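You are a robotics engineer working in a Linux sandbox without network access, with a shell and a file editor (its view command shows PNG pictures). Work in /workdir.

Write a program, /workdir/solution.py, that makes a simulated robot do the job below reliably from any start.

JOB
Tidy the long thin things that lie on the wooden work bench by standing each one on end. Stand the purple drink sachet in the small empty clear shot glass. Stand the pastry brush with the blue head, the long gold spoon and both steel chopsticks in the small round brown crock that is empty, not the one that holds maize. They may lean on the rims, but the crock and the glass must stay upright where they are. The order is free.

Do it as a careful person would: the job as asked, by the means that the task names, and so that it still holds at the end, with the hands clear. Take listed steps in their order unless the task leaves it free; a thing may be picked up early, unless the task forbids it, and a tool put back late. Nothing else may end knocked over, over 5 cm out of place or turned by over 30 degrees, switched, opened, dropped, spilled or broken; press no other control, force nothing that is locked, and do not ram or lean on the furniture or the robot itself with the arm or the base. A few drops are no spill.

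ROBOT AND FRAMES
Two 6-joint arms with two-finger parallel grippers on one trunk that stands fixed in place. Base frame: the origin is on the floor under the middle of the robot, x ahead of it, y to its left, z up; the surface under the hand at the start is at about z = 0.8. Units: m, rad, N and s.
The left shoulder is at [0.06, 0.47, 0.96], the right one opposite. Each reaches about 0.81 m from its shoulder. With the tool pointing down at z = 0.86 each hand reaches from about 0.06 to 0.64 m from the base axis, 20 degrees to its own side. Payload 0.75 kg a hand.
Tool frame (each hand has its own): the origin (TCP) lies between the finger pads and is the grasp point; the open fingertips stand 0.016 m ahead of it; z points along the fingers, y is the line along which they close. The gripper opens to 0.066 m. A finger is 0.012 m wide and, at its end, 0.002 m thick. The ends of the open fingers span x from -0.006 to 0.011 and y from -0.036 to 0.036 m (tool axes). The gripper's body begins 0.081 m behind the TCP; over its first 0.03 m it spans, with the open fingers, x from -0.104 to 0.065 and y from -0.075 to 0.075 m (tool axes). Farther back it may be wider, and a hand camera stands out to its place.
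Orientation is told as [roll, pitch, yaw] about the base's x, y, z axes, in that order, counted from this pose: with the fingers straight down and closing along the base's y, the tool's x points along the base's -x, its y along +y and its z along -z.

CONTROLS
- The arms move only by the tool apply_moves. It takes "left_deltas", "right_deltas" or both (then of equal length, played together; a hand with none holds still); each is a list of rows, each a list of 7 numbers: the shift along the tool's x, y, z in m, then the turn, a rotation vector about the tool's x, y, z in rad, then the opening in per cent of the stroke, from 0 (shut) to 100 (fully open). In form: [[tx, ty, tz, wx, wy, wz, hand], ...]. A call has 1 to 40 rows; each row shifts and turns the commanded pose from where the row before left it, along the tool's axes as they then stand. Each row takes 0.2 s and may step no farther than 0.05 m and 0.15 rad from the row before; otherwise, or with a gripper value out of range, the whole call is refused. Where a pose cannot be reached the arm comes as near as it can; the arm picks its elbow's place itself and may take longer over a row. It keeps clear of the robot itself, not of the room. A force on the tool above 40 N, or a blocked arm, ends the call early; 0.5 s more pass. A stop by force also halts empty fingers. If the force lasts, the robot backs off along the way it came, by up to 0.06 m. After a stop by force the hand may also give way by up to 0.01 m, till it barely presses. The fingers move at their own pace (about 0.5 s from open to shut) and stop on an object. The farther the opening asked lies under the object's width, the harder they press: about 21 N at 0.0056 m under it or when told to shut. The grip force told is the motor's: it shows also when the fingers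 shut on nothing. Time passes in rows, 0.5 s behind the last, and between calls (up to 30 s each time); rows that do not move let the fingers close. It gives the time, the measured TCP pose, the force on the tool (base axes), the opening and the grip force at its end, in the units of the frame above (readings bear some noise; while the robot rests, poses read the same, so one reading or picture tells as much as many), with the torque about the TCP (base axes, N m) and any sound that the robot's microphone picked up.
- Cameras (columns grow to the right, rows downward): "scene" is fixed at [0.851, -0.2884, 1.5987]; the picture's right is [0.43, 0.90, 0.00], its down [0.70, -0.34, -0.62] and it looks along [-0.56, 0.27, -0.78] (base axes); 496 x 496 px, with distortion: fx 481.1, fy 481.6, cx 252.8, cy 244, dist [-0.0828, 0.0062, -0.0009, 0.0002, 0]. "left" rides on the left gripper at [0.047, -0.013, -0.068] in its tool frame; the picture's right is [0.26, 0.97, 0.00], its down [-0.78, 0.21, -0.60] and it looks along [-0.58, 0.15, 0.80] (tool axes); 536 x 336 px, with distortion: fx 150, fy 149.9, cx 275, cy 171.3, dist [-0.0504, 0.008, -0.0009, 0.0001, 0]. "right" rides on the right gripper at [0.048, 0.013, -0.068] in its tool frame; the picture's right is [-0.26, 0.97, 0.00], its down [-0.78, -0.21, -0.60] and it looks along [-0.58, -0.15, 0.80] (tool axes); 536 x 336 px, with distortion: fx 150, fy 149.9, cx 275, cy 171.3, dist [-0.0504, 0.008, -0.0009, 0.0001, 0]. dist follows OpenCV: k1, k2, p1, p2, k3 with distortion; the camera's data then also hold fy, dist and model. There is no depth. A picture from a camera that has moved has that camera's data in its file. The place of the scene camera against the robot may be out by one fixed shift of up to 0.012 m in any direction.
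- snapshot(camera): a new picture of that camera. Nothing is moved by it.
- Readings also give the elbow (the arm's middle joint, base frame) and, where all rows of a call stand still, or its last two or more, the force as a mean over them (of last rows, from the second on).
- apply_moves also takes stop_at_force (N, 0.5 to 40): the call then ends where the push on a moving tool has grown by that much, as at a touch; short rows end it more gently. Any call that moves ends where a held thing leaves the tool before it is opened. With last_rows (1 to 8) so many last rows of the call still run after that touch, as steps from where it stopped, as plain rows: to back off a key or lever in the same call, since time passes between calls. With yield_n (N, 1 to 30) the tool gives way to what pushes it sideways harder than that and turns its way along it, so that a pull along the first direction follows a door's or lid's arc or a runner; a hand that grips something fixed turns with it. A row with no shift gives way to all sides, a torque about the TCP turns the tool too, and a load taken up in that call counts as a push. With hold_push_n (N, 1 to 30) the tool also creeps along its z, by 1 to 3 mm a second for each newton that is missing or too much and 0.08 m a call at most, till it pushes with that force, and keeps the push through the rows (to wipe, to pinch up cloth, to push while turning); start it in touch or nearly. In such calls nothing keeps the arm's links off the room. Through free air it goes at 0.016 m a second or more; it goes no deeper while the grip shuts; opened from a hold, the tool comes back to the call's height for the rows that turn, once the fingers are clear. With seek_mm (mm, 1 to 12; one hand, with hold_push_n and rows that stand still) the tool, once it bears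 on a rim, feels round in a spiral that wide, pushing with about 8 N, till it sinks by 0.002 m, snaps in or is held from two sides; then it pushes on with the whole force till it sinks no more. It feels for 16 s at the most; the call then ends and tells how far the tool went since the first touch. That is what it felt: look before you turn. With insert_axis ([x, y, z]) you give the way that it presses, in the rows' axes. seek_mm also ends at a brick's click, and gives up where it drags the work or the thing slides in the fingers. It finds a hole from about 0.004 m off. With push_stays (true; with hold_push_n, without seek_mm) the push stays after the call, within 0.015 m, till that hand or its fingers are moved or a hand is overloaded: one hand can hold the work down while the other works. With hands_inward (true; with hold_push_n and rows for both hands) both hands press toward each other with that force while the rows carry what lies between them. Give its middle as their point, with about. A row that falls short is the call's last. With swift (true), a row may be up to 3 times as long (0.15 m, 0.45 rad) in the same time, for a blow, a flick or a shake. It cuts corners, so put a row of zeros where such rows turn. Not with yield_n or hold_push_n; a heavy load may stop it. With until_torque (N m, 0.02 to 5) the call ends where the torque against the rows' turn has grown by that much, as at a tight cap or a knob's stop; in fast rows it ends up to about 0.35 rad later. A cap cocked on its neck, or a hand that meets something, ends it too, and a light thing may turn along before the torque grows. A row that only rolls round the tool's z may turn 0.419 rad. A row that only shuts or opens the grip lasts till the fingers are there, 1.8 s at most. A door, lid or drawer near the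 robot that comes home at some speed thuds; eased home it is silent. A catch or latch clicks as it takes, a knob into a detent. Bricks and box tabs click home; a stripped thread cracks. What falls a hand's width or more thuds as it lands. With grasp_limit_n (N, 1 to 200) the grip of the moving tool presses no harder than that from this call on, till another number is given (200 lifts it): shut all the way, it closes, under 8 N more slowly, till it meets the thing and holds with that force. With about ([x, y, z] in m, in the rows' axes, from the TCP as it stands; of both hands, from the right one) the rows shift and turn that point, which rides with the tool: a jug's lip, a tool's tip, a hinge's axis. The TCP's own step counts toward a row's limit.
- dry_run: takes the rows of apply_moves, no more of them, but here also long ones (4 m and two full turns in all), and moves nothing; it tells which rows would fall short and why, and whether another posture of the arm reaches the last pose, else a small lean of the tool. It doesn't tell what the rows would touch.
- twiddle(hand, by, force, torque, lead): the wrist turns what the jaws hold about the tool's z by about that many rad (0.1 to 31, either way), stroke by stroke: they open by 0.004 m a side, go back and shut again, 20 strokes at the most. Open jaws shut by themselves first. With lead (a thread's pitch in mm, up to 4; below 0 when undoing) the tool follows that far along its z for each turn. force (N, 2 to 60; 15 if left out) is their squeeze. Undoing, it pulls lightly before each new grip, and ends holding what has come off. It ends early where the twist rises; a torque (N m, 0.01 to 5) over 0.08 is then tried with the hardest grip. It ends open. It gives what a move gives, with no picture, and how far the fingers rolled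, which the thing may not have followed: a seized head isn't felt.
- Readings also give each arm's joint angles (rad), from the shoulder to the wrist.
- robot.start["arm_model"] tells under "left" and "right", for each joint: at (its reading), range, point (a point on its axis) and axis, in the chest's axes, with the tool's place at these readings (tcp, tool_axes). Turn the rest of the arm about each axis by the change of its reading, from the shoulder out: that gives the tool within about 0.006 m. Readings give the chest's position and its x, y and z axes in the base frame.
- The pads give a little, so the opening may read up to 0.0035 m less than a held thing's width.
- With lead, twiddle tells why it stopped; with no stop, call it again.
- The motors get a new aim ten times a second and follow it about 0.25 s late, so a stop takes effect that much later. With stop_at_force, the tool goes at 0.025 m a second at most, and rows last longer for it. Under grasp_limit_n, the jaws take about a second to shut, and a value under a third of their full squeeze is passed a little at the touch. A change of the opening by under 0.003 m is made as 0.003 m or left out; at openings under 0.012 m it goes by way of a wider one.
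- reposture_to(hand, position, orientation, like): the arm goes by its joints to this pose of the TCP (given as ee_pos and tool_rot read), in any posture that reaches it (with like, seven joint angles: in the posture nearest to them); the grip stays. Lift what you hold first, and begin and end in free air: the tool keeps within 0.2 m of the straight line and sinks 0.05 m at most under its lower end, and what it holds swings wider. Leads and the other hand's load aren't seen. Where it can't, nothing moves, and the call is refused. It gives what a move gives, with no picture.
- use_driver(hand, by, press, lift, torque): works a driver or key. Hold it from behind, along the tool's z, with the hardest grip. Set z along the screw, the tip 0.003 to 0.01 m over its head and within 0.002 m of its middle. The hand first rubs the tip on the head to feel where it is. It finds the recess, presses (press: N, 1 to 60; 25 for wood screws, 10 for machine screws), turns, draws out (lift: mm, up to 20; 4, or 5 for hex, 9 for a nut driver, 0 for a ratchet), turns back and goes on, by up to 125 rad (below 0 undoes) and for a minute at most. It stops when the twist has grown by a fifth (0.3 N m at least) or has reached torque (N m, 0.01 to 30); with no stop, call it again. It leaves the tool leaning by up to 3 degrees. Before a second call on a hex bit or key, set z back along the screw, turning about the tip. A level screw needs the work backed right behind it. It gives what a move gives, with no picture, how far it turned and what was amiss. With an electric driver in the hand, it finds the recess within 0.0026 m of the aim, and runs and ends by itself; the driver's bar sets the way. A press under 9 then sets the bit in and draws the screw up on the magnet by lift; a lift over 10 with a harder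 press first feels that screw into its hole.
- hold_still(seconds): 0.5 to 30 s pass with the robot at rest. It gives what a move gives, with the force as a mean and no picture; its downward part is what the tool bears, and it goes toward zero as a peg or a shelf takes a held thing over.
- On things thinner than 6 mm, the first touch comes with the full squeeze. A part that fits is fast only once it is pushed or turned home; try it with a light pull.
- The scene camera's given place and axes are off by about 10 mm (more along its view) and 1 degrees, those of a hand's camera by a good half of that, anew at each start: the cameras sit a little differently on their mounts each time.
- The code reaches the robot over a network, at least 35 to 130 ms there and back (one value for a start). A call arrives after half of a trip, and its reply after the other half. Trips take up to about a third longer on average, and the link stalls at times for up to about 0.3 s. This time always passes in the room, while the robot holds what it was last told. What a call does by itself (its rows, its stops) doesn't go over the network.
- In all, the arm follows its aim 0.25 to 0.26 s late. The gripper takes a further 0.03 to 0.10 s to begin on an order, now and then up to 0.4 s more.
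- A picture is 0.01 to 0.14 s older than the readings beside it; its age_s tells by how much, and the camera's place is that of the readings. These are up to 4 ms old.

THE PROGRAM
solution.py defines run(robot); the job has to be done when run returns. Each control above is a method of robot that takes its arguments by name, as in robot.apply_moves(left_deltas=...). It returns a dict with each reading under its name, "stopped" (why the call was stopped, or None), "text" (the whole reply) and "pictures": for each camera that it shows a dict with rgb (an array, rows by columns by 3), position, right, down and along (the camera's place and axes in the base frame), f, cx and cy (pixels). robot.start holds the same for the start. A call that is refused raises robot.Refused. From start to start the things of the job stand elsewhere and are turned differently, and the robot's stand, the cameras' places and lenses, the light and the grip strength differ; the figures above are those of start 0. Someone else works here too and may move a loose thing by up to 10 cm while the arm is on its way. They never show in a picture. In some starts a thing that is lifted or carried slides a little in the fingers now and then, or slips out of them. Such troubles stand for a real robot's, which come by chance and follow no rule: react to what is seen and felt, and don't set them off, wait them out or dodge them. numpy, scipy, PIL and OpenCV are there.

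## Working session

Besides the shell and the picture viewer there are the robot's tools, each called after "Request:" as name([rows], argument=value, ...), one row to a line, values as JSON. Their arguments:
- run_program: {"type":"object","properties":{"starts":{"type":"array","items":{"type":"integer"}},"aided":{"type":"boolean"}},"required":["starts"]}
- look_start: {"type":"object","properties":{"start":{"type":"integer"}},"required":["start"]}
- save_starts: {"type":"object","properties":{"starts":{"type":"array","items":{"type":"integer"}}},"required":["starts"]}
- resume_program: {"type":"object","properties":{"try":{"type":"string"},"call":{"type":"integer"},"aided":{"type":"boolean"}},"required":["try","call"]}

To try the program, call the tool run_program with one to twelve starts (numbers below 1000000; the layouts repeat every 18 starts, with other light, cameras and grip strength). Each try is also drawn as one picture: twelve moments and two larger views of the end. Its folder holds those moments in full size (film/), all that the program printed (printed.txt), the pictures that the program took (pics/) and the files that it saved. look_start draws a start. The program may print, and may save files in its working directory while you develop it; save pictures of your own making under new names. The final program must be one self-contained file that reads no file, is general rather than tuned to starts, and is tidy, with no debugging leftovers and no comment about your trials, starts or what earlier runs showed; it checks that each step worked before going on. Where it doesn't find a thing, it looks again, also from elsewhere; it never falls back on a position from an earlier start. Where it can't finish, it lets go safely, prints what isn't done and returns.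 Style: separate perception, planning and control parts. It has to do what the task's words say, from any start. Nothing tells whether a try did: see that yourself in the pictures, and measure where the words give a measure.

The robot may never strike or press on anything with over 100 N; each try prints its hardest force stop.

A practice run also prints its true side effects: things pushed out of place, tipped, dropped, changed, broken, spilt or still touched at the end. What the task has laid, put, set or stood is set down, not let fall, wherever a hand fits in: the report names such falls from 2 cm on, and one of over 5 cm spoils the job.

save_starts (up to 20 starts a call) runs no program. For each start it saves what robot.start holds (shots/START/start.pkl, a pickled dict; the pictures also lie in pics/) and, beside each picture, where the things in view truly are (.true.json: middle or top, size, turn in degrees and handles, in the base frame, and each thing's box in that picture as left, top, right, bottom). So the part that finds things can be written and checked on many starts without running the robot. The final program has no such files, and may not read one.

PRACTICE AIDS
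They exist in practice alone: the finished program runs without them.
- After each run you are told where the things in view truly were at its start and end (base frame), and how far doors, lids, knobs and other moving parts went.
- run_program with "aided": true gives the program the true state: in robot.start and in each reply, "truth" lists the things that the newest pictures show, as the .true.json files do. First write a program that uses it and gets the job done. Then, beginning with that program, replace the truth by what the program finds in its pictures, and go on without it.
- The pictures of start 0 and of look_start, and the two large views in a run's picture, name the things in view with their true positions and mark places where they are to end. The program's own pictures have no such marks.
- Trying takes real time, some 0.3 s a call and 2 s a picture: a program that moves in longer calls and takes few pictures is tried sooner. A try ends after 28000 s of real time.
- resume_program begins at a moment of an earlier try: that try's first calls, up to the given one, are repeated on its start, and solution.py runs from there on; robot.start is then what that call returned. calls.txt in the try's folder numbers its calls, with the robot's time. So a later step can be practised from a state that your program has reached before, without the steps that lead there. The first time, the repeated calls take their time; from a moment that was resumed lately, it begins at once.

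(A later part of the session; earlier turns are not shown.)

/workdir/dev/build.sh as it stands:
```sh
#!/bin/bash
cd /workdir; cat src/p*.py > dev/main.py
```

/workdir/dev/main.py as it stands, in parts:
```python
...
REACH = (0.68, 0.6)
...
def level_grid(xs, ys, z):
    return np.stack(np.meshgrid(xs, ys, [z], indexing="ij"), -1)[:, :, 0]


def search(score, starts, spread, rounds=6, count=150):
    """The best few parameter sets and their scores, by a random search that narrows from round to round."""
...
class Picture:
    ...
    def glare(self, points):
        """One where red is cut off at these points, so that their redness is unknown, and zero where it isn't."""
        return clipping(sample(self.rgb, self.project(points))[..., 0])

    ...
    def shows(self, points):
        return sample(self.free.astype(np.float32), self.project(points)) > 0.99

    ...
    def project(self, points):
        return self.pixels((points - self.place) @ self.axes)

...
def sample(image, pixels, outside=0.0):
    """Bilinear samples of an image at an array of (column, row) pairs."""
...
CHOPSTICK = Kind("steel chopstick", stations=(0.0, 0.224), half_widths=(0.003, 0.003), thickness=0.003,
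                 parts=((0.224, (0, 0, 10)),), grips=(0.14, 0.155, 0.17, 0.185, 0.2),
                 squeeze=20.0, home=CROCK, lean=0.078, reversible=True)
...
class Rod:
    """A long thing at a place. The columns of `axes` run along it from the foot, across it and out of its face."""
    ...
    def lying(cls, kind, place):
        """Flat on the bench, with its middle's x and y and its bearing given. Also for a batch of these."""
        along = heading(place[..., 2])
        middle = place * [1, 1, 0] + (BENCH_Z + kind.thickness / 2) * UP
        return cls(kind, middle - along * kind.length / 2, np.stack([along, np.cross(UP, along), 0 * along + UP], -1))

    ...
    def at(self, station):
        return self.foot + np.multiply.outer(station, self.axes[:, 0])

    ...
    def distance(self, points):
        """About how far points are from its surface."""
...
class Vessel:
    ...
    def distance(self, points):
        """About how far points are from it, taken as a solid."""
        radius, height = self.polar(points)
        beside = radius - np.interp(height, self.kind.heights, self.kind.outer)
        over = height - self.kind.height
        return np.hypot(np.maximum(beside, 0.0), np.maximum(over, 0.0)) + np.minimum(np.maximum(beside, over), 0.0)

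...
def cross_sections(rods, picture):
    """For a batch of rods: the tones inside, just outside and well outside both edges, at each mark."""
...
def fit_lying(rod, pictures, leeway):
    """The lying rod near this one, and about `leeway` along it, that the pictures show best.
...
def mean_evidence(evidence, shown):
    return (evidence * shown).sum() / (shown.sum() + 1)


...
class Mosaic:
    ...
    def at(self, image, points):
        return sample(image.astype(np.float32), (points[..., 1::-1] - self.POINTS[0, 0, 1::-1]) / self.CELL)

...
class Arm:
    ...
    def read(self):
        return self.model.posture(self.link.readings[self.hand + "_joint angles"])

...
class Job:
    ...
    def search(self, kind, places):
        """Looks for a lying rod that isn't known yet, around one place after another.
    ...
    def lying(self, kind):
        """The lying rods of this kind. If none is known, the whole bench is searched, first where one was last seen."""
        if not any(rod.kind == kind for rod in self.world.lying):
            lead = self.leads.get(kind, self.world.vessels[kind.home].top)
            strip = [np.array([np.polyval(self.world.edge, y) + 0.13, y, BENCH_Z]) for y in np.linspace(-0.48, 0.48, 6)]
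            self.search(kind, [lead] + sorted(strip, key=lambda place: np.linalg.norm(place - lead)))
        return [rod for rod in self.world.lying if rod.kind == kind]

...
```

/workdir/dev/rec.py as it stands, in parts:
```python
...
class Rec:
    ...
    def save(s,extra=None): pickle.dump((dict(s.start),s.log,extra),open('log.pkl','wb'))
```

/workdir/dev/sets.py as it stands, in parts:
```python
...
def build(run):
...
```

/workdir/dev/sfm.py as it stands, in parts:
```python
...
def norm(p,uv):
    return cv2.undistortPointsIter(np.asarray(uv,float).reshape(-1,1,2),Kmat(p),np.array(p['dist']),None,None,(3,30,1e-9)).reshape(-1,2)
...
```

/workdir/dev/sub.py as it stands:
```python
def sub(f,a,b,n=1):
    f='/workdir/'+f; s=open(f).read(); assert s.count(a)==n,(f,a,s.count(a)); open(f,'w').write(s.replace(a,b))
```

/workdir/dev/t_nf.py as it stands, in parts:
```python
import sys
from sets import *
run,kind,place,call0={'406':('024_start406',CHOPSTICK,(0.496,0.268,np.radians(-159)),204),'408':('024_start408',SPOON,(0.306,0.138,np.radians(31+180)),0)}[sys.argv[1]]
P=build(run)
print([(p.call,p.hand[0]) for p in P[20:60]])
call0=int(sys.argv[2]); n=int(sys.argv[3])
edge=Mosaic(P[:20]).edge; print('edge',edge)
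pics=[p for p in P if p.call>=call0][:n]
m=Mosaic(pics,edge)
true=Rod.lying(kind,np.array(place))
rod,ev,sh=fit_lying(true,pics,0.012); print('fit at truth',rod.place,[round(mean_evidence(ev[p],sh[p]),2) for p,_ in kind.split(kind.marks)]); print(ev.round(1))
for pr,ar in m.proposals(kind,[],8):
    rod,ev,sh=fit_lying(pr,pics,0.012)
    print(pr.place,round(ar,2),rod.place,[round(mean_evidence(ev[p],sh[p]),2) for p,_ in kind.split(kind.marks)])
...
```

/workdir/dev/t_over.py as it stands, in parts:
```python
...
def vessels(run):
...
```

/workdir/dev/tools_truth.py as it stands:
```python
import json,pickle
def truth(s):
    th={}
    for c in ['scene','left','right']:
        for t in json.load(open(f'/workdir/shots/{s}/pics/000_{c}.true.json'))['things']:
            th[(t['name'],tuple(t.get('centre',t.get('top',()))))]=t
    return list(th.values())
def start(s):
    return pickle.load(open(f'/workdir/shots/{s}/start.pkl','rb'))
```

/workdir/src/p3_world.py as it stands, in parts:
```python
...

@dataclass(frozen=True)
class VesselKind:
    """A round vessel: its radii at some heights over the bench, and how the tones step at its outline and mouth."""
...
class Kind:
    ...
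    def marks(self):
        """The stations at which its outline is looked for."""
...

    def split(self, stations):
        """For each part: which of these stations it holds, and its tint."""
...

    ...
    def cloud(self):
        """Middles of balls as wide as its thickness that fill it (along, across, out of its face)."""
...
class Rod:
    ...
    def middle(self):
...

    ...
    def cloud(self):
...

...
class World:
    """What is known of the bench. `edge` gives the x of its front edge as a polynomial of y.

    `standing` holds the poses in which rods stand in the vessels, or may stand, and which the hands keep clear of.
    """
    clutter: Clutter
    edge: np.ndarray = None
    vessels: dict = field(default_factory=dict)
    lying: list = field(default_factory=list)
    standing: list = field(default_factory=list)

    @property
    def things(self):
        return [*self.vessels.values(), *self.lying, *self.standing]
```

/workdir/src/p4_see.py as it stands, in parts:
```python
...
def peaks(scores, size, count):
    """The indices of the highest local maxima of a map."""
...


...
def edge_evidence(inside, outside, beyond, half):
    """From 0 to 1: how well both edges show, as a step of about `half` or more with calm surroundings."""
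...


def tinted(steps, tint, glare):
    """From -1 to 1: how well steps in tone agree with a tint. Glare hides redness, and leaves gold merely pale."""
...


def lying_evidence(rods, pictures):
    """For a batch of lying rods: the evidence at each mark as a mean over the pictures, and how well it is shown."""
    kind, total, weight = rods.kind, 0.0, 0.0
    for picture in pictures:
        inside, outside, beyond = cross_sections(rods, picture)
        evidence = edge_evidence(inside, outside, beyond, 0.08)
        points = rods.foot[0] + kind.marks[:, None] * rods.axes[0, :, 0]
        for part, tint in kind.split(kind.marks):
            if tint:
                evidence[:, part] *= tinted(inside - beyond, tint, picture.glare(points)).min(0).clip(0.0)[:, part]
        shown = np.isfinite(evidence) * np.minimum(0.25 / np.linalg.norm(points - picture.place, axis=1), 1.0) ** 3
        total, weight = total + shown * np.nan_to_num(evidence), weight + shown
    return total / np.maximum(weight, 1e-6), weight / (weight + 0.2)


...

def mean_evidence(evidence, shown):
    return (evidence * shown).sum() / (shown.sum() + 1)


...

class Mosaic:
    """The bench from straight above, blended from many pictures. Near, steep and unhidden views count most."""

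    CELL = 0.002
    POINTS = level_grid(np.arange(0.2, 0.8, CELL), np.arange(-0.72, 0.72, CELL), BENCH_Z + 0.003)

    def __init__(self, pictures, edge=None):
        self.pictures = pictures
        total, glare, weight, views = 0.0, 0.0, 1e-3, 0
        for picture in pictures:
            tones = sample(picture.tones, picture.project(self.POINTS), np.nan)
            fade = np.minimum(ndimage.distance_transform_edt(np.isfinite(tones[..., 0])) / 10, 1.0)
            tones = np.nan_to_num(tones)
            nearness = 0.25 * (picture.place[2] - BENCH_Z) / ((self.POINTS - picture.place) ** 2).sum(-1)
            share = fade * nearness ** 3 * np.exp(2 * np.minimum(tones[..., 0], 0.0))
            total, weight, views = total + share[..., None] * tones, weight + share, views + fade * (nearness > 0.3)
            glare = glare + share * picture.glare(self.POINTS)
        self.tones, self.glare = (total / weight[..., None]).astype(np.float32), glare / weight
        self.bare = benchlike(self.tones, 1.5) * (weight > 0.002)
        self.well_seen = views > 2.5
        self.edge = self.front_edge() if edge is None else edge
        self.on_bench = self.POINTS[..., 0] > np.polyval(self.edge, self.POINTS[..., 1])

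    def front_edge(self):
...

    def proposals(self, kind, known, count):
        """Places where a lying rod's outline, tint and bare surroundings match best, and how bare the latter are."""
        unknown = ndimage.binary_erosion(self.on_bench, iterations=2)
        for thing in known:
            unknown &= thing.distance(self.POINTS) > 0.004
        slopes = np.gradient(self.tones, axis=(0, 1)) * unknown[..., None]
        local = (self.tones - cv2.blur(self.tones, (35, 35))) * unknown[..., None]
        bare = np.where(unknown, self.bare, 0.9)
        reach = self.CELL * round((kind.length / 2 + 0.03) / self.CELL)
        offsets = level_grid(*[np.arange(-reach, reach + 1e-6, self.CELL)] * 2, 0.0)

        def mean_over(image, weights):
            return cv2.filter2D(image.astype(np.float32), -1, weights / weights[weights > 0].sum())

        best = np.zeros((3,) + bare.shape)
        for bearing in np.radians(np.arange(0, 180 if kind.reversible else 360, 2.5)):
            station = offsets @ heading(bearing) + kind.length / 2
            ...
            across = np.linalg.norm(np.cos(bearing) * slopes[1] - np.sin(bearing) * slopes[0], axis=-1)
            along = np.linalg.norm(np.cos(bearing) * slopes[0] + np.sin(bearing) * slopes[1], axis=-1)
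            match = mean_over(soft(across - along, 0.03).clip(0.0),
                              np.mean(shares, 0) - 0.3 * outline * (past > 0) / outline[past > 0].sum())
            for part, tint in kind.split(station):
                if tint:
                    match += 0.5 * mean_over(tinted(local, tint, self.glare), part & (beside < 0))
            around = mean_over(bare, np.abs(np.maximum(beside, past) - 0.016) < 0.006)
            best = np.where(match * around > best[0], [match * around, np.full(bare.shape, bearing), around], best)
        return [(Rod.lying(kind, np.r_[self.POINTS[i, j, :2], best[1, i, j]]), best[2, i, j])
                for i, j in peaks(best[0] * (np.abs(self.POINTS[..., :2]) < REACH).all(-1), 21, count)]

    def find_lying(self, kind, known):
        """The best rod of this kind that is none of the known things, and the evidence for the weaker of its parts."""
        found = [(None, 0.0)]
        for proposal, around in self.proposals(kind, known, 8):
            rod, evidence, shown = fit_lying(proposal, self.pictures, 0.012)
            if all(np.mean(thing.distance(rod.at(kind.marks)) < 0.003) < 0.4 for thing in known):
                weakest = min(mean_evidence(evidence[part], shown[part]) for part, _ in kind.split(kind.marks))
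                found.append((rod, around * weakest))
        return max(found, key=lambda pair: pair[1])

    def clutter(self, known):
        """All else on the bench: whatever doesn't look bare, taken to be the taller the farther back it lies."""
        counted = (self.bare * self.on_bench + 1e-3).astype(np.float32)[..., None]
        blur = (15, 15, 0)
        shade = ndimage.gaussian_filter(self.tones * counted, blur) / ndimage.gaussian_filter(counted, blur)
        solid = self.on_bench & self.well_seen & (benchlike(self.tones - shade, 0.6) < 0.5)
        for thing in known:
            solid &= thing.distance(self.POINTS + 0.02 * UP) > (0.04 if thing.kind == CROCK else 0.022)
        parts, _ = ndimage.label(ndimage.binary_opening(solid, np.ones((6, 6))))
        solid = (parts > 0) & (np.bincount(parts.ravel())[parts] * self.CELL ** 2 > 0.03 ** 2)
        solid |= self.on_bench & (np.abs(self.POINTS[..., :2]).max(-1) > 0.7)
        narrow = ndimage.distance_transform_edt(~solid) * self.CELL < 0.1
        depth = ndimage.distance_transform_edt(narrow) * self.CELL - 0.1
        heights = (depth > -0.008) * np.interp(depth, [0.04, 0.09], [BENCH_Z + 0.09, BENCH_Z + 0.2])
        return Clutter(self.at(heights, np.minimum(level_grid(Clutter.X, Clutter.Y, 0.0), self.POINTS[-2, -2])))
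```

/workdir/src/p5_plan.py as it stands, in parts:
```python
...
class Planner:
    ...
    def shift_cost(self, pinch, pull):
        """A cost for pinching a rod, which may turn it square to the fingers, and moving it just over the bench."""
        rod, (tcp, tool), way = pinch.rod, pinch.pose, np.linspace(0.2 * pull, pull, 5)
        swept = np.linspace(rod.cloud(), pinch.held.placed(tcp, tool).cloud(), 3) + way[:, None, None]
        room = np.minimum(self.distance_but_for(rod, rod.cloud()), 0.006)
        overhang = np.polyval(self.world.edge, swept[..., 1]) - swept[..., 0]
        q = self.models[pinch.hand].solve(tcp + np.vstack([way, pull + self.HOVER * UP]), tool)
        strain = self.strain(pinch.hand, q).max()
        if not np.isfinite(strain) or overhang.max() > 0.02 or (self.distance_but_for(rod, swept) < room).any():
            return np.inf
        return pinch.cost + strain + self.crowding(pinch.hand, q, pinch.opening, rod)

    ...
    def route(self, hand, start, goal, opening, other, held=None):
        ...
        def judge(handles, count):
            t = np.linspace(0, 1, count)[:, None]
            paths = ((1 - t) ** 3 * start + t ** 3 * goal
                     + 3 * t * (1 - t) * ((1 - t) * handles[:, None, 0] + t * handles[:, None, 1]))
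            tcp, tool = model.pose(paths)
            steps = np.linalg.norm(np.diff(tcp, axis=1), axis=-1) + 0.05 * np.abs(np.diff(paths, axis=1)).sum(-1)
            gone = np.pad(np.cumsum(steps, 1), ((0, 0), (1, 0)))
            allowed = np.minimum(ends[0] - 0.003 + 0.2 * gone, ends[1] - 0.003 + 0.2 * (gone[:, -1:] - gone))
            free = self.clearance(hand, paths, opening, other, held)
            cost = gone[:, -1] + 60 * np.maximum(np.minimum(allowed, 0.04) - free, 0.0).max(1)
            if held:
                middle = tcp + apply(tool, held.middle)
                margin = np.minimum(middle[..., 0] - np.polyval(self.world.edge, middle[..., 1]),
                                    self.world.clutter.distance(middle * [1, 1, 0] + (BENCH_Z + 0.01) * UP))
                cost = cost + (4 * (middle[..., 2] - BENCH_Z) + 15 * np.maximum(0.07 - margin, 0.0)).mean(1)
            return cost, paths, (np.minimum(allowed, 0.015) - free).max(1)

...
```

View /tmp/m406.png

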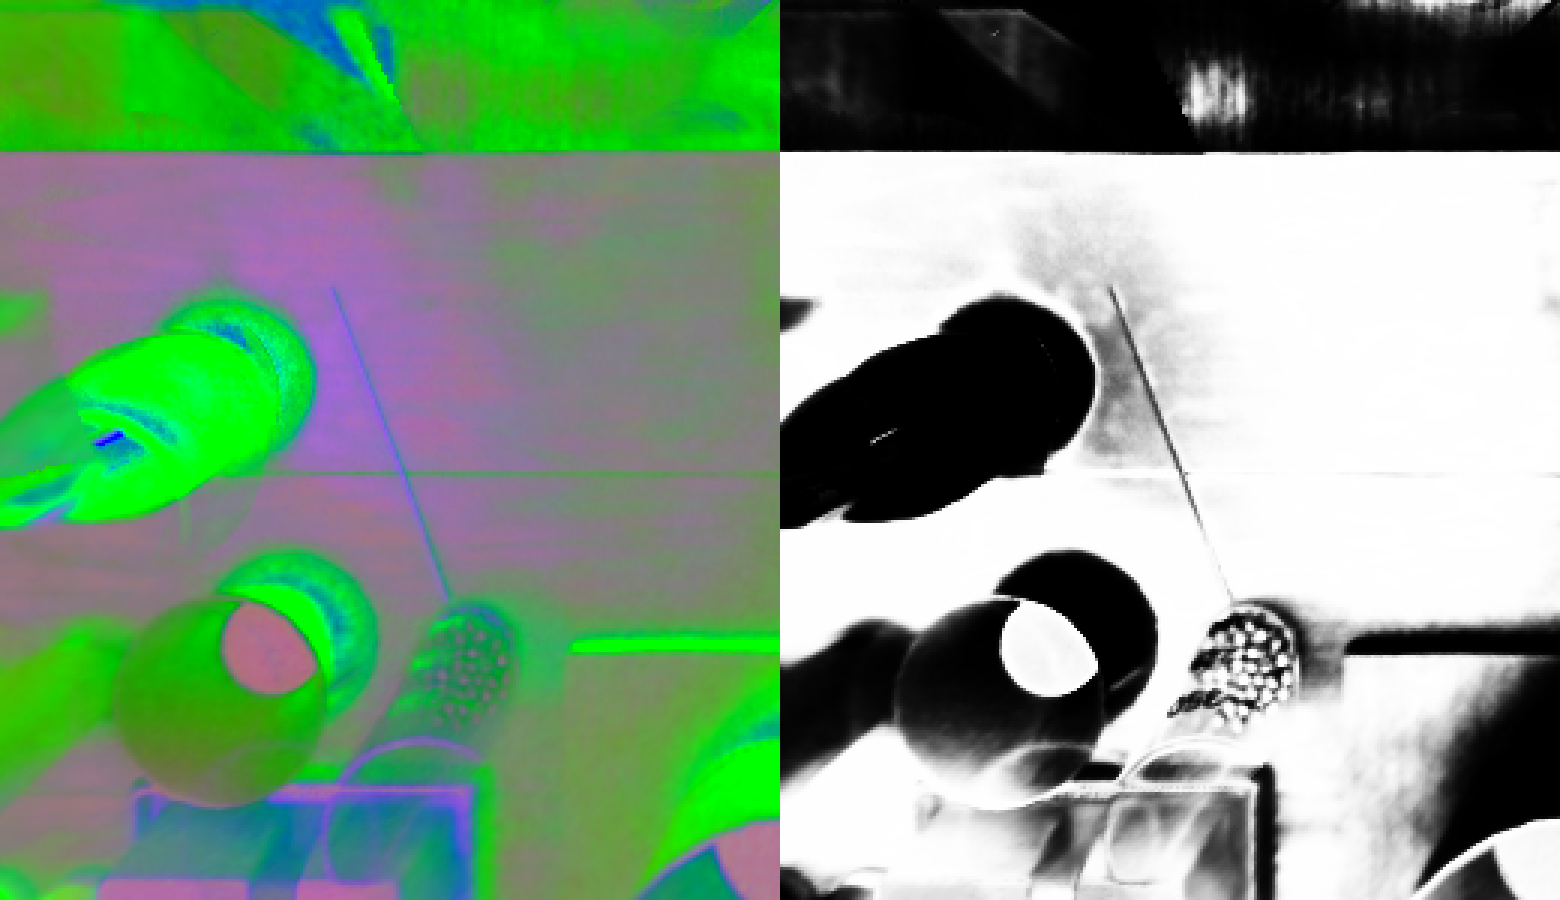

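```bash
cd /workdir/dev; export OMP_NUM_THREADS=1; cat > t_nf2.py <<'E'
from sets import *
P=build('024_start406')
pics=[p for p in P if p.call>=199]
true=Rod.lying(CHOPSTICK,np.array((0.496,0.2655,np.radians(-159.9))))
rows=[]
for p in pics:
    s=p.shows(true.at(CHOPSTICK.marks)).mean(); d=np.linalg.norm(p.place-true.middle)
    if s>0.7 and d<0.4:
        rod,ev,sh=fit_lying(true,[p],0.0)
        i,o,b=cross_sections(Rod.lying(CHOPSTICK,rod.place[None]),p)
        rows.append((d,p.call,p.hand[0],mean_evidence(ev,sh),p.place-true.middle,np.nanmedian(i-o,(0,1,2)),np.nanmedian(i-b,(0,1,2)),p.glare(true.at(CHOPSTICK.marks)).mean()))
for r in sorted(rows,key=lambda r:r[0])[:30]: print('%.2f %d %s ev %.2f'%r[:4],*r[4:7],'%.2f'%r[7])
from tools_truth import truth
print([ (t['centre'],t['size']) for t in truth(10) if 'chop' in t['name']])
E
python t_nf2.py; python t_nf.py 408 130 6 | tail -n +2
```

```text
0.25 226 l ev 0.56 [0.06  0.098 0.222] [-0.014 -0.043  0.111] [-0.101 -0.032  0.116] 0.38
0.25 231 l ev 0.39 [0.035 0.157 0.197] [ 0.078 -0.145  0.277] [-0.049 -0.028  0.131] 0.10
0.26 206 l ev 0.30 [-0.053 -0.013  0.252] [-0.075 -0.029  0.086] [-0.169 -0.009  0.062] 0.13
0.26 295 l ev 0.40 [-0.172  0.174  0.081] [ 0.542 -0.291  0.42 ] [ 0.12  -0.108  0.216] 0.00
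0.27 374 l ev 0.47 [0.053 0.227 0.139] [ 0.192 -0.084  0.153] [ 0.083 -0.093  0.184] 0.00
0.27 291 l ev 0.56 [-0.094  0.187  0.175] [ 0.076 -0.074  0.167] [ 0.049 -0.068  0.182] 0.00
0.27 302 l ev 0.49 [0.053 0.228 0.14 ] [ 0.179 -0.087  0.132] [ 0.17  -0.124  0.197] 0.00
0.28 285 l ev 0.58 [-0.092  0.066  0.256] [-0.153 -0.016  0.087] [-0.202 -0.019  0.118] 0.73
0.28 360 l ev 0.67 [-0.093  0.066  0.256] [-0.199 -0.005  0.117] [-0.238  0.008  0.161] 0.64
0.28 208 l ev 0.35 [-0.061  0.102  0.256] [-0.157 -0.006  0.036] [-0.179 -0.007  0.078] 0.23
0.28 293 l ev 0.51 [-0.18   0.1    0.197] [ 0.051 -0.06   0.159] [-0.076 -0.013  0.157] 0.00
0.29 364 l ev 0.52 [0.032 0.01  0.283] [ 0.057 -0.043  0.099] [ 0.01  -0.029  0.113] 0.75
0.29 366 l ev 0.58 [-0.209  0.055  0.188] [ 0.036 -0.077  0.209] [-0.104 -0.044  0.197] 0.00
0.29 289 l ev 0.53 [0.033 0.01  0.285] [ 0.051 -0.036  0.093] [ 0.008 -0.027  0.112] 0.75
0.29 304 l ev 0.59 [0.131 0.11  0.232] [-0.014 -0.038  0.112] [-0.074 -0.016  0.13 ] 0.24
0.29 223 l ev 0.53 [0.03  0.254 0.136] [ 0.257 -0.11   0.122] [ 0.266 -0.151  0.219] 0.00
0.29 379 l ev 0.53 [0.132 0.114 0.232] [-0.044 -0.022  0.107] [-0.09  -0.003  0.113] 0.25
0.30 297 l ev 0.22 [-0.092  0.269  0.082] [ 0.505 -0.219  0.36 ] [ 0.001 -0.022  0.195] 0.00
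0.30 368 l ev 0.51 [-0.159  0.186  0.17 ] [ 0.114 -0.093  0.184] [ 0.032 -0.064  0.185] 0.00
0.30 221 l ev 0.20 [-0.233  0.177  0.064] [ 0.133 -0.003  0.124] [ 0.199 -0.002  0.101] 0.00
0.30 372 l ev 0.11 [-0.234  0.176  0.065] [ 0.054 -0.006  0.072] [-0.055  0.031 -0.021] 0.00
0.30 287 l ev 0.47 [-0.002  0.166  0.25 ] [-0.043 -0.022  0.11 ] [-0.161 -0.007  0.125] 0.21
0.30 362 l ev 0.46 [-0.002  0.166  0.251] [-0.008 -0.025  0.116] [-0.105 -0.015  0.134] 0.14
0.30 306 l ev 0.28 [-0.28  -0.037  0.113] [ 0.001 -0.059  0.184] [-0.052  0.004  0.115] 0.00
0.30 383 l ev 0.29 [-0.279 -0.037  0.116] [-0.03  -0.032  0.204] [-0.081  0.015  0.1  ] 0.00
0.31 308 l ev 0.75 [-0.204 -0.052  0.225] [-0.007 -0.067  0.194] [-0.058 -0.055  0.21 ] 0.06
0.31 210 l ev 0.61 [-0.171  0.019  0.259] [ 0.017 -0.07   0.197] [-0.1   -0.044  0.189] 0.03
0.31 381 l ev 0.86 [-0.109 -0.097  0.277] [-0.03  -0.063  0.196] [-0.066 -0.06   0.213] 0.04
0.32 370 l ev 0.52 [-0.06   0.266  0.161] [ 0.326 -0.1    0.165] [ 0.139 -0.108  0.205] 0.00
0.32 299 l ev 0.49 [-0.262  0.07   0.168] [ 0.072 -0.061  0.129] [ 0.035 -0.051  0.152] 0.00
[([0.517, -0.188, 0.802], [0.224, 0.006, 0.003]), ([0.459, 0.316, 0.802], [0.224, 0.006, 0.003])]
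edge [-0.004  0.302]
fit at truth [ 0.301  0.14  -2.599] [np.float64(0.5), np.float64(0.44)]
[0.6 0.2 0.5 0.5 0.6 0.7 0.7 0.6 0.5 0.6 0.6 0.6 0.5 0.4 0.4 0.4 0.3 0.2 0.2 0.3 0.5 0.4 0.3 0.3 0.3 0.3 0.3 0.4 0.4 0.5 0.4 0.4 0.4 0.5 0.5 0.5 0.5 0.6 0.5 0.5 0.5 0.5
 0.6 0.6 0.6 0.6 0.6 0.6 0.6 0.6 0.6 0.5 0.4]
[ 0.516  0.03  -1.702] 0.83 [ 0.512  0.042 -1.687] [np.float64(0.19), np.float64(0.12)]
[ 0.508 -0.024 -1.44 ] 0.78 [ 0.505 -0.032 -1.451] [np.float64(0.47), np.float64(0.17)]
[0.58  0.244 1.527] 0.84 [0.588 0.253 1.484] [np.float64(0.5), np.float64(0.07)]
[0.346 0.026 1.484] 0.82 [ 0.354 -0.026  1.467] [np.float64(0.1), np.float64(0.03)]
[ 0.522  0.162 -2.749] 0.86 [ 0.538  0.17  -2.701] [np.float64(0.51), np.float64(0.03)]
[ 0.582  0.074 -1.527] 0.86 [ 0.582  0.091 -1.551] [np.float64(0.5), np.float64(0.05)]
[ 0.504 -0.08  -1.745] 0.82 [ 0.503 -0.067 -1.746] [np.float64(0.22), np.float64(0.1)]
[ 0.486  0.074 -0.044] 0.76 [ 0.46   0.074 -0.004] [np.float64(0.47), np.float64(0.02)]
```

View /tmp/m408.png

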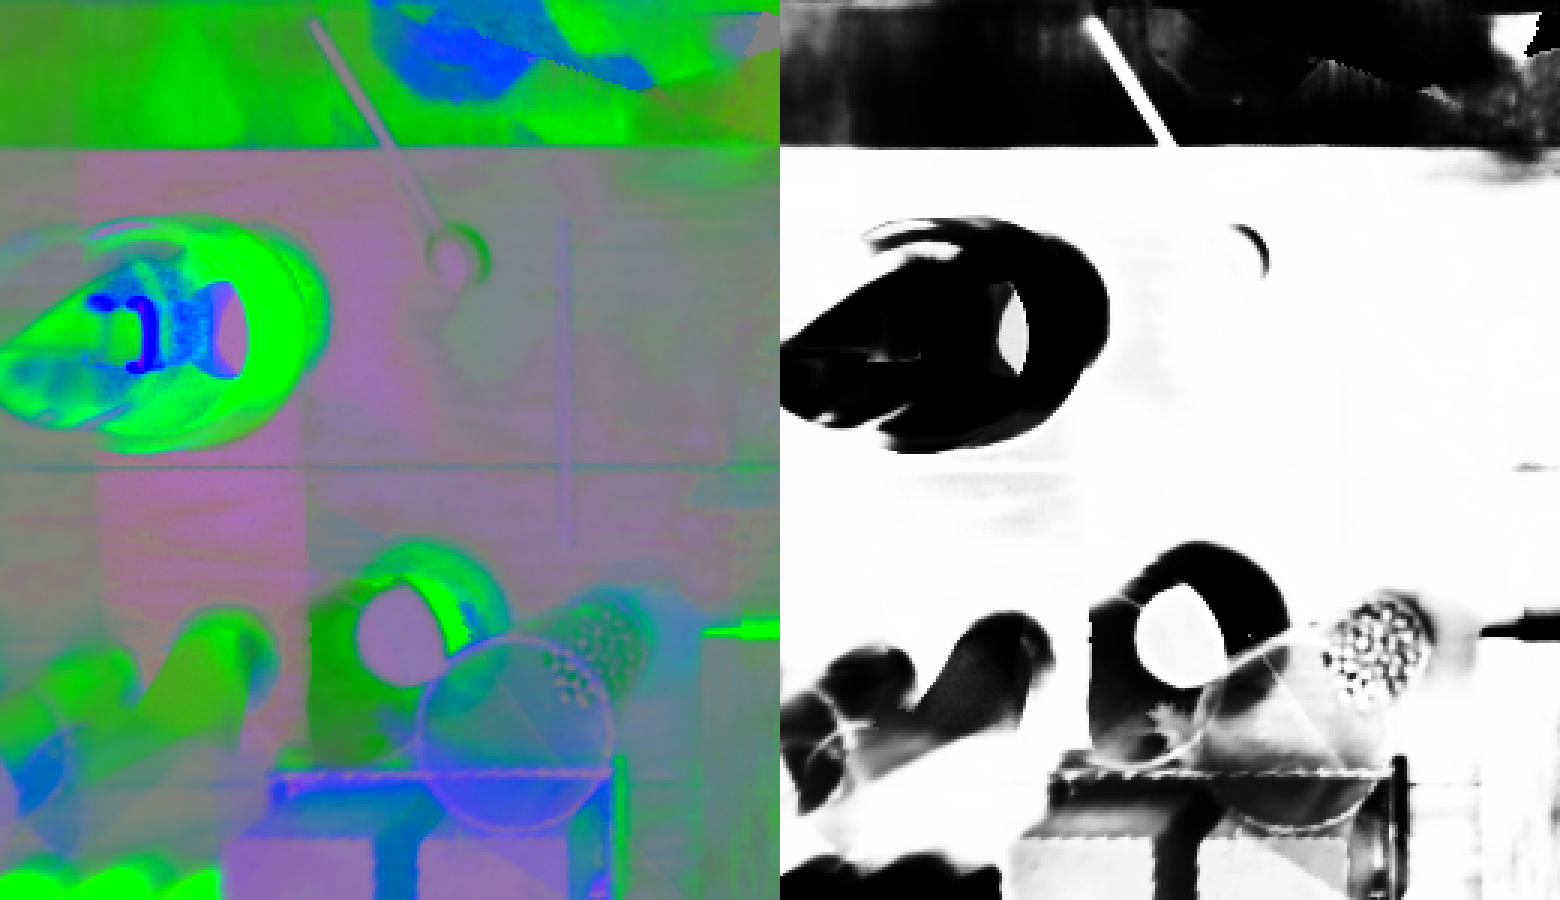

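```bash
cd /workdir/dev; cat t_over.py; cat stub.py; cat sub.py; ls; ls ../runs/*/log.pkl | tr '\n' ' '
```

```text
"""Stock-taking on stored surveys with the exposure scaled so that the bench's green is at a given level."""
from sets import *
import multiprocessing as mp
spots=level_grid(np.arange(0.38,0.56,0.01),np.arange(-0.5,0.5,0.01),BENCH_Z).reshape(-1,3)
def exposed(run,level):
    pics=build(run)
    for h in HANDS if level else ():
        v=np.vstack([sample(p.rgb,p.project(spots[p.shows(spots)&(np.linalg.norm(spots-p.place,axis=1)<.4)])) for p in pics[:20] if p.hand==h])
        g=np.median(v[:,1]); gain=level/g if g<245 else 1
        for p in pics:
            if p.hand==h: p.rgb=np.clip(p.rgb*gain+.5,0,255).astype(np.uint8)
    return pics
def vessels(run):
    T={t['name']:np.array(t['centre'][:2]) for t in truth(int(run.split('start')[1])%18) if 'centre' in t}
    return [Vessel(CROCK,T['small crock']),Vessel(GLASS,T['small glass'])]
def one(a):
    run,level,ves=a; pics=exposed(run,level)[:20]; m=Mosaic(pics); known=vessels(run); T=true_rods(run); o=[run[-3:]]; E=[]
    for V in known if ves else ():
        k=V.kind; f=empty_vessels(k,pics,(m.edge[1]+.02,-.6),(.68,.6))+[(Vessel(k,np.zeros(2)),0)]*2
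        o.append('%.2f/%.2f:%.0f'%(f[0][1],f[1][1],1000*np.linalg.norm(f[0][0].centre-V.centre)))
    for k in JOB:
        r,e=m.find_lying(k,known); t=min([t for t in T if t.kind==k],key=lambda t:np.linalg.norm(t.middle-r.middle) if r else 0); T.remove(t)
        d=np.linalg.norm(t.middle-r.middle) if r else 1
        o.append('%.2f%s'%(e,'' if d<.015 else '!%.0f'%(1000*d))); known.append(r if d<.022 else t if k!=SPOON and k!=BRUSH else t.reversed()); E.append(e*(d<.022))
    if ves:
        c=m.clutter(known); o.append('clut %.0f e%s'%(1000*min(c.distance(r.cloud()).min() for r in known[2:]),np.round(m.edge,3)))
    F=[m.find_lying(k,known)[1] for k in (SPOON,CHOPSTICK)]; o.append('false %.2f %.2f'%tuple(F))
    return ' '.join(o),E+F
if __name__=='__main__':
    for level in map(int,sys.argv[2:]):
        with mp.Pool(2) as p: R=p.map(one,[(r,level,'v' in sys.argv[1]) for r in runs()],1)
        if 'q' not in sys.argv[1]: print('\n'.join(r[0] for r in R))
        A=np.sort([r[1] for r in R],0); print(level,'min',A[0,:5],'3rd',A[2,:5],'med',np.median(A,0)[:5],'false',A[-1,5:],flush=True)
import sys; sys.path.insert(0,'/workdir/dev')
from spy import run
def sub(f,a,b,n=1):
    f='/workdir/'+f; s=open(f).read(); assert s.count(a)==n,(f,a,s.count(a)); open(f,'w').write(s.replace(a,b))
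__pycache__
bad.pkl
base.py
build.sh
chk.py
data.py
fit1.py
fit2.py
fit3.py
fit4.py
main.py
mont.py
opts.json
rec.py
sets.py
sfm.py
solution_013.py
solution_018.py
solution_024.py
spy.py
stub.py
sub.py
t_all.py
t_cal.py
t_clu.py
t_col.py
t_cr.py
t_df.py
t_dist.py
t_ease.py
t_ev.py
t_exp.py
t_false.py
t_false2.py
t_fg.py
t_fg2.py
t_fg3.py
t_fg4.py
t_fing.py
t_fing2.py
t_force.py
t_gl.py
t_gl2.py
t_gl3.py
t_held.py
t_held2.py
t_hv.py
t_lag.py
t_log.py
t_mc.py
t_mc2.py
t_mc3.py
t_mc4.py
t_mc5.py
t_mcd.py
t_mos.py
t_mos2.py
t_new.py
t_nf.py
t_nf2.py
t_nw.py
t_ortho.py
t_over.py
t_plan.py
t_rel.py
t_rod.py
t_rod2.py
t_rod3.py
t_route.py
t_seq.py
t_shape.py
t_sp.py
t_sp2.py
t_sp3.py
t_st.py
t_st2.py
t_st3.py
t_strip.py
t_survey.py
t_tr.py
t_track.py
t_ves.py
t_ves2.py
t_ves3.py
t_ves4.py
tools_truth.py
tworld.py
unused.py
worlds.pkl
../runs/004_start0/log.pkl ../runs/004_start21/log.pkl ../runs/006_start0/log.pkl ../runs/006_start1/log.pkl ../runs/008_start101/log.pkl ../runs/008_start102/log.pkl ../runs/008_start103/log.pkl ../runs/008_start104/log.pkl ../runs/008_start105/log.pkl ../runs/008_start106/log.pkl ../runs/016_start293/log.pkl ../runs/016_start296/log.pkl ../runs/016_start297/log.pkl ../runs/016_start302/log.pkl ../runs/017_start293/log.pkl ../runs/017_start294/log.pkl ../runs/017_start298/log.pkl ../runs/017_start300/log.pkl ../runs/023_start1040/log.pkl ../runs/023_start1048/log.pkl ../runs/023_start1049/log.pkl ../runs/023_start14/log.pkl ../runs/023_start308/log.pkl ../runs/023_start8/log.pkl 
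```

```bash
cd /workdir/dev; export OMP_NUM_THREADS=1; python - <<'E'
from sub import sub
f='src/p4_see.py'
s=open('/workdir/'+f).read()
a=s[s.index('def lying_evidence'):s.index('def mean_evidence')]
sub(f,a,'''def lying_evidence(rods, picture):
    """For a batch of lying rods: the evidence at each mark, and the weight that this picture's view of it has."""
    kind = rods.kind
    inside, outside, beyond = cross_sections(rods, picture)
    evidence = edge_evidence(inside, outside, beyond, 0.08)
    points = rods.foot[0] + kind.marks[:, None] * rods.axes[0, :, 0]
    for part, tint in kind.split(kind.marks):
        if tint:
            evidence[:, part] *= tinted(inside - beyond, tint, picture.glare(points)).min(0).clip(0.0)[:, part]
    nearness = np.minimum(0.25 / np.linalg.norm(points - picture.place, axis=1), 1.0)
    return np.nan_to_num(evidence), np.isfinite(evidence) * nearness ** 3


def blend(evidence, weights):
    """The mean of several pictures' evidence, and how well it is shown in all."""
    weight = weights.sum(0)
    return (evidence * weights).sum(0) / np.maximum(weight, 1e-6), weight / (weight + 0.2)


def fit_lying(rod, pictures, leeway):
    """The lying rod near this one, and about `leeway` along it, that the pictures show best.

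    With it come the evidence at each of its marks and how well each is shown. For these, each picture may show it
    a little to the side, as the calibration isn't exact.
    """
    kind = rod.kind
    line = rod.at(kind.marks)
    near = sorted(pictures, key=lambda p: -p.shows(line).mean() / np.linalg.norm(p.place - rod.middle) ** 3)[:6]

    def moved(changes):
        return Rod.lying(kind, rod.place + changes @ (rod.axes.T * [[1], [1], [2 / kind.length]]))

    def judge(changes, misses):
        return np.stack([lying_evidence(moved(changes + miss), picture) for picture, miss in zip(near, misses)], 1)

    def score(changes, misses):
        evidence, shown = blend(*judge(changes, misses))
        return (shown * (evidence - 0.2)).mean(1)

    exact, aside = np.zeros((len(near), 3)), np.outer(np.linspace(-0.002, 0.002, 9), [0, 1, 0])
    best = search(lambda changes: score(changes, exact), np.zeros(3), [leeway, 0.003, 0.003], 6, 80)[0][:1]
    misses = aside[judge(best + aside, exact).prod(0).sum(-1).argmax(1)]
    best = search(lambda changes: score(changes, misses), best, [leeway, 0.0003, 0.0003], 3, 50)[0][:1]
    evidence, shown = blend(*judge(best, misses))
    return moved(best[0]), evidence[0], shown[0]


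''')
sub(f,'''class Mosaic:
''','''def local_mean(image, counted, spread):
    """The mean of a map's counted cells, over about so many cells around each one."""
    weights, blur = (counted + 1e-3).astype(np.float32)[..., None], (spread, spread, 0)
    return ndimage.gaussian_filter(image * weights, blur) / ndimage.gaussian_filter(weights, blur)


class Mosaic:
''')
sub(f,'''        self.on_bench = self.POINTS[..., 0] > np.polyval(self.edge, self.POINTS[..., 1])
''','''        self.on_bench = overhang(self.edge, self.POINTS) < 0
''')
sub(f,'''        """Places where a lying rod's outline, tint and bare surroundings match best, and how bare the latter are."""
        unknown = ndimage.binary_erosion(self.on_bench, iterations=2)
''','''        """Places where a lying rod's outline, tint and bare surroundings match best, and how bare the latter are.

        It may stick out over the front edge.
        """
        possible = (overhang(self.edge, self.POINTS) < 0.03) & (np.abs(self.POINTS[..., :2]) < REACH).all(-1)
        unknown = np.abs(overhang(self.edge, self.POINTS)) > 0.005
''')
sub(f,'''        local = (self.tones - cv2.blur(self.tones, (35, 35))) * unknown[..., None]
        bare = np.where(unknown, self.bare, 0.9)
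''','''        sides = (self.on_bench, ~self.on_bench)
        local = sum((self.tones - local_mean(self.tones, side, 10)) * (side & unknown)[..., None] for side in sides)
        bare = np.where(unknown & self.on_bench, self.bare, 0.9)
''')
sub(f,'''peaks(best[0] * (np.abs(self.POINTS[..., :2]) < REACH).all(-1), 21, count)]''','''peaks(best[0] * possible, 21, count)]''')
sub(f,'''        counted = (self.bare * self.on_bench + 1e-3).astype(np.float32)[..., None]
        blur = (15, 15, 0)
        shade = ndimage.gaussian_filter(self.tones * counted, blur) / ndimage.gaussian_filter(counted, blur)
''','''        shade = local_mean(self.tones, self.bare * self.on_bench, 15)
''')
sub('src/p3_world.py','''@dataclass
class World:''','''def overhang(edge, points):
    """How far points lie out over the bench's front edge, whose x is given as a polynomial of y."""
    return np.polyval(edge, points[..., 1]) - points[..., 0]


@dataclass
class World:''')
sub('src/p3_world.py','''    """What is known of the bench. `edge` gives the x of its front edge as a polynomial of y.
''','''    """What is known of the bench and its front edge.
''')
f='src/p5_plan.py'
sub(f,'''        overhang = np.polyval(self.world.edge, swept[..., 1]) - swept[..., 0]
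''','''        outward = overhang(self.world.edge, swept).max() > max(overhang(self.world.edge, rod.cloud()).max(), 0.02)
''')
sub(f,'''overhang.max() > 0.02 or''','''outward or''')
sub(f,'''np.minimum(middle[..., 0] - np.polyval(self.world.edge, middle[..., 1]),''','''np.minimum(-overhang(self.world.edge, middle),''')
E
sh build.sh; python t_nf.py 406 204 6 | tail -n +2 & python t_nf.py 408 130 6 | tail -n +2 > /tmp/o; wait; cat /tmp/o
```

```text
edge [-0.002  0.304]
fit at truth [ 0.515  0.272 -2.789] [np.float64(0.34)]
[0.1 0.1 0.1 0.1 0.4 0.6 0.6 0.7 0.6 0.6 0.4 0.5 0.5 0.4 0.4 0.5 0.3 0.2 0.2 0.2 0.2 0.3 0.4 0.3 0.3 0.3 0.2 0.1 0.4 0.2 0.2 0.3 0.3 0.3 0.3 0.3 0.4 0.4 0.5 0.5 0.3 0.5
 0.5 0.4 0.3 0.3 0.3 0.4 0.5 0.2 0.4 0.5 0.6 0.3 0.2 0.1]
[0.494 0.266 0.349] 0.83 [0.515 0.272 0.353] [np.float64(0.34)]
[ 0.284 -0.15   1.614] 0.91 [ 0.28  -0.183  1.607] [np.float64(0.29)]
[ 0.274 -0.216  1.614] 0.9 [ 0.275 -0.225  1.618] [np.float64(0.31)]
[0.618 0.502 1.614] 0.63 [0.611 0.551 1.609] [np.float64(0.02)]
[ 0.502 -0.02   2.356] 0.67 [ 0.515 -0.036  2.316] [np.float64(0.02)]
[0.584 0.124 1.876] 0.78 [0.599 0.103 1.803] [np.float64(0.03)]
[0.548 0.096 1.658] 0.69 [0.546 0.048 1.693] [np.float64(0.08)]
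[ 0.392 -0.228  1.484] 0.99 [ 0.394 -0.189  1.527] [np.float64(0.06)]
edge [-0.004  0.302]
fit at truth [ 0.301  0.14  -2.597] [np.float64(0.56), np.float64(0.43)]
[0.6 0.3 0.5 0.5 0.7 0.8 0.6 0.7 0.7 0.7 0.7 0.6 0.5 0.4 0.3 0.3 0.2 0.2 0.2 0.3 0.4 0.5 0.4 0.4 0.4 0.3 0.3 0.4 0.5 0.5 0.5 0.4 0.5 0.5 0.5 0.5 0.6 0.6 0.6 0.5 0.5 0.6
 0.6 0.6 0.5 0.5 0.5 0.5 0.5 0.6 0.5 0.5 0.2]
[ 0.3    0.138 -2.618] 0.95 [ 0.301  0.14  -2.596] [np.float64(0.52), np.float64(0.44)]
[ 0.508 -0.024 -1.44 ] 0.78 [ 0.505 -0.032 -1.451] [np.float64(0.48), np.float64(0.16)]
[ 0.516  0.03  -1.702] 0.83 [ 0.511  0.037 -1.695] [np.float64(0.22), np.float64(0.13)]
[0.58  0.244 1.527] 0.84 [0.588 0.253 1.492] [np.float64(0.5), np.float64(0.08)]
[0.346 0.026 1.484] 0.82 [0.357 0.001 1.467] [np.float64(0.16), np.float64(0.05)]
[ 0.522  0.162 -2.749] 0.86 [ 0.538  0.17  -2.701] [np.float64(0.51), np.float64(0.03)]
[ 0.582  0.076 -1.527] 0.86 [ 0.585  0.099 -1.578] [np.float64(0.48), np.float64(0.07)]
[ 0.486  0.074 -0.044] 0.76 [ 0.459  0.075 -0.001] [np.float64(0.48), np.float64(0.03)]
```

```bash
cd /workdir/dev; export OMP_NUM_THREADS=1; python - <<'E'
from sub import sub
f='src/p4_see.py'
sub(f,'''        possible = (overhang(self.edge, self.POINTS) < 0.03) & (np.abs(self.POINTS[..., :2]) < REACH).all(-1)
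''','')
sub(f,'''peaks(best[0] * possible, 21, count)]''','''peaks(best[0] * (np.abs(self.POINTS[..., :2]) < REACH).all(-1), 21, count)]''')
sub(f,'''            best = np.where(match * around > best[0], [match * around, np.full(bare.shape, bearing), around], best)
''','''            match *= around * self.bears(self.POINTS, bearing)
            best = np.where(match > best[0], [match, np.full(bare.shape, bearing), around], best)
''')
sub(f,'''        """Places where a lying rod's outline, tint and bare surroundings match best, and how bare the latter are.

        It may stick out over the front edge.
        """
''','''        """Places where a lying rod's outline, tint and bare surroundings match best, and how bare the latter are."""
''')
sub(f,'''    def proposals(self''','''    def bears(self, middles, bearing):
        """Whether rods with these middles and this bearing rest on the bench, even if they stick out over its edge."""
        return overhang(self.edge, middles) < 0.04 * abs(np.cos(bearing)) - 0.003

    def proposals(self''')
sub(f,'''            if all(np.mean(thing.distance(rod.at(kind.marks)) < 0.003) < 0.4 for thing in known):
''','''            new = all(np.mean(thing.distance(rod.at(kind.marks)) < 0.003) < 0.4 for thing in known)
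            if new and self.bears(rod.middle, rod.place[2]):
''')
E
sh build.sh; cat > t_nf3.py <<'E'
import sys,importlib
from sets import *
M=importlib.import_module(sys.argv[1])
P=build('024_start406'); edge=Mosaic(P[:20]).edge
from t_over import vessels
known=vessels('024_start406')
pics=[p for p in P if p.call>=204]
true=Rod.lying(CHOPSTICK,np.array((0.496,0.2655,np.radians(-159.9))))
for n in (3,6,9,12,15):
    r,e=M.Mosaic(pics[:n],edge).find_lying(M.CHOPSTICK,known)
    line=true.at(CHOPSTICK.marks)
    near = sorted(pics[:n], key=lambda p: -p.shows(line).mean() / np.linalg.norm(p.place - true.middle) ** 3)[:6]
    hid=[(p.call,round(float((known[0].distance(np.linspace(line,p.place,40))<0).any(0).mean()),2)) for p in near]
    print(sys.argv[1],n,r.place,round(e,2),hid)
E
python t_nf3.py solution_024 & python t_nf3.py main > /tmp/o; wait; cat /tmp/o
```

```text
solution_024 3 [0.526 0.567 1.545] 0.33 [(206, 0.0), (208, 0.0), (210, 0.0)]
solution_024 6 [0.509 0.27  0.352] 0.23 [(206, 0.0), (208, 0.0), (210, 0.0), (212, 0.0), (217, 0.0), (214, 0.0)]
solution_024 9 [0.307 0.505 1.532] 0.18 [(206, 0.0), (208, 0.0), (223, 0.0), (221, 0.0), (210, 0.0), (219, 0.0)]
solution_024 12 [0.499 0.265 0.36 ] 0.18 [(226, 0.0), (231, 0.0), (206, 0.0), (208, 0.0), (223, 0.0), (221, 0.0)]
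solution_024 15 [0.499 0.265 0.36 ] 0.18 [(226, 0.0), (231, 0.0), (206, 0.0), (208, 0.0), (223, 0.0), (221, 0.0)]
main 3 [0.526 0.562 1.545] 0.33 [(206, 0.0), (208, 0.0), (210, 0.0)]
main 6 [0.515 0.272 0.353] 0.28 [(206, 0.0), (208, 0.0), (210, 0.0), (212, 0.0), (217, 0.0), (214, 0.0)]
main 9 [0.526 0.277 0.358] 0.17 [(206, 0.0), (208, 0.0), (223, 0.0), (221, 0.0), (210, 0.0), (219, 0.0)]
main 12 [0.5   0.266 0.357] 0.24 [(226, 0.0), (231, 0.0), (206, 0.0), (208, 0.0), (223, 0.0), (221, 0.0)]
main 15 [0.5   0.266 0.357] 0.24 [(226, 0.0), (231, 0.0), (206, 0.0), (208, 0.0), (223, 0.0), (221, 0.0)]
```

```bash
cd /workdir/dev; export OMP_NUM_THREADS=1; cat > t_nf2.py <<'E'
from sets import *
P=build('024_start406')
pics=[p for p in P if p.call in (206,208,210,212,214,217,221,223,226,231,285,308,381)]
true=Rod.lying(CHOPSTICK,np.array((0.496,0.2655,np.radians(-159.9))))
g=level_grid(np.arange(-.03,.254,.0003),np.arange(-.012,.012,.0003),0)
pts=true.foot+g@true.axes.T
S=[]
for p in pics:
    rod,ev,sh=fit_lying(true,[p],0.0)
    print(p.call,round(mean_evidence(ev,sh),2),(p.place-true.middle)@true.axes,1000*(rod.at(np.array([0,.224]))-true.foot)@true.axes[:,1])
    s=sample(p.rgb,p.project(pts)).transpose(1,0,2).copy(); s[40,::20]=(255,0,0); s[0]=0; S.append(s)
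Image.fromarray(np.vstack(S)).save('/tmp/a.png')
E
python t_nf2.py
```

```text
206 0.3 [ 0.054 -0.006  0.252] [-2.661  0.064]
208 0.35 [ 0.023 -0.117  0.256] [-0.823 -0.605]
210 0.61 [ 0.154 -0.077  0.259] [-1.002  1.382]
212 0.33 [ 0.191 -0.27   0.3  ] [5.001 5.792]
214 0.15 [ 0.134 -0.425  0.23 ] [ 7.843 14.861]
217 0.53 [-0.025 -0.267  0.258] [ 0.893 11.576]
221 0.21 [ 0.158 -0.246  0.064] [-16.807 -14.961]
223 0.53 [-0.115 -0.229  0.136] [ 4.902 16.679]
226 0.56 [-0.09  -0.071  0.222] [-1.695  1.832]
231 0.39 [-0.087 -0.135  0.197] [0.601 2.436]
285 0.58 [ 0.064 -0.093  0.256] [-1.522 -2.68 ]
308 0.75 [ 0.209 -0.021  0.225] [-0.326  0.59 ]
381 0.86 [0.135 0.054 0.277] [-1.959 -0.916]
```

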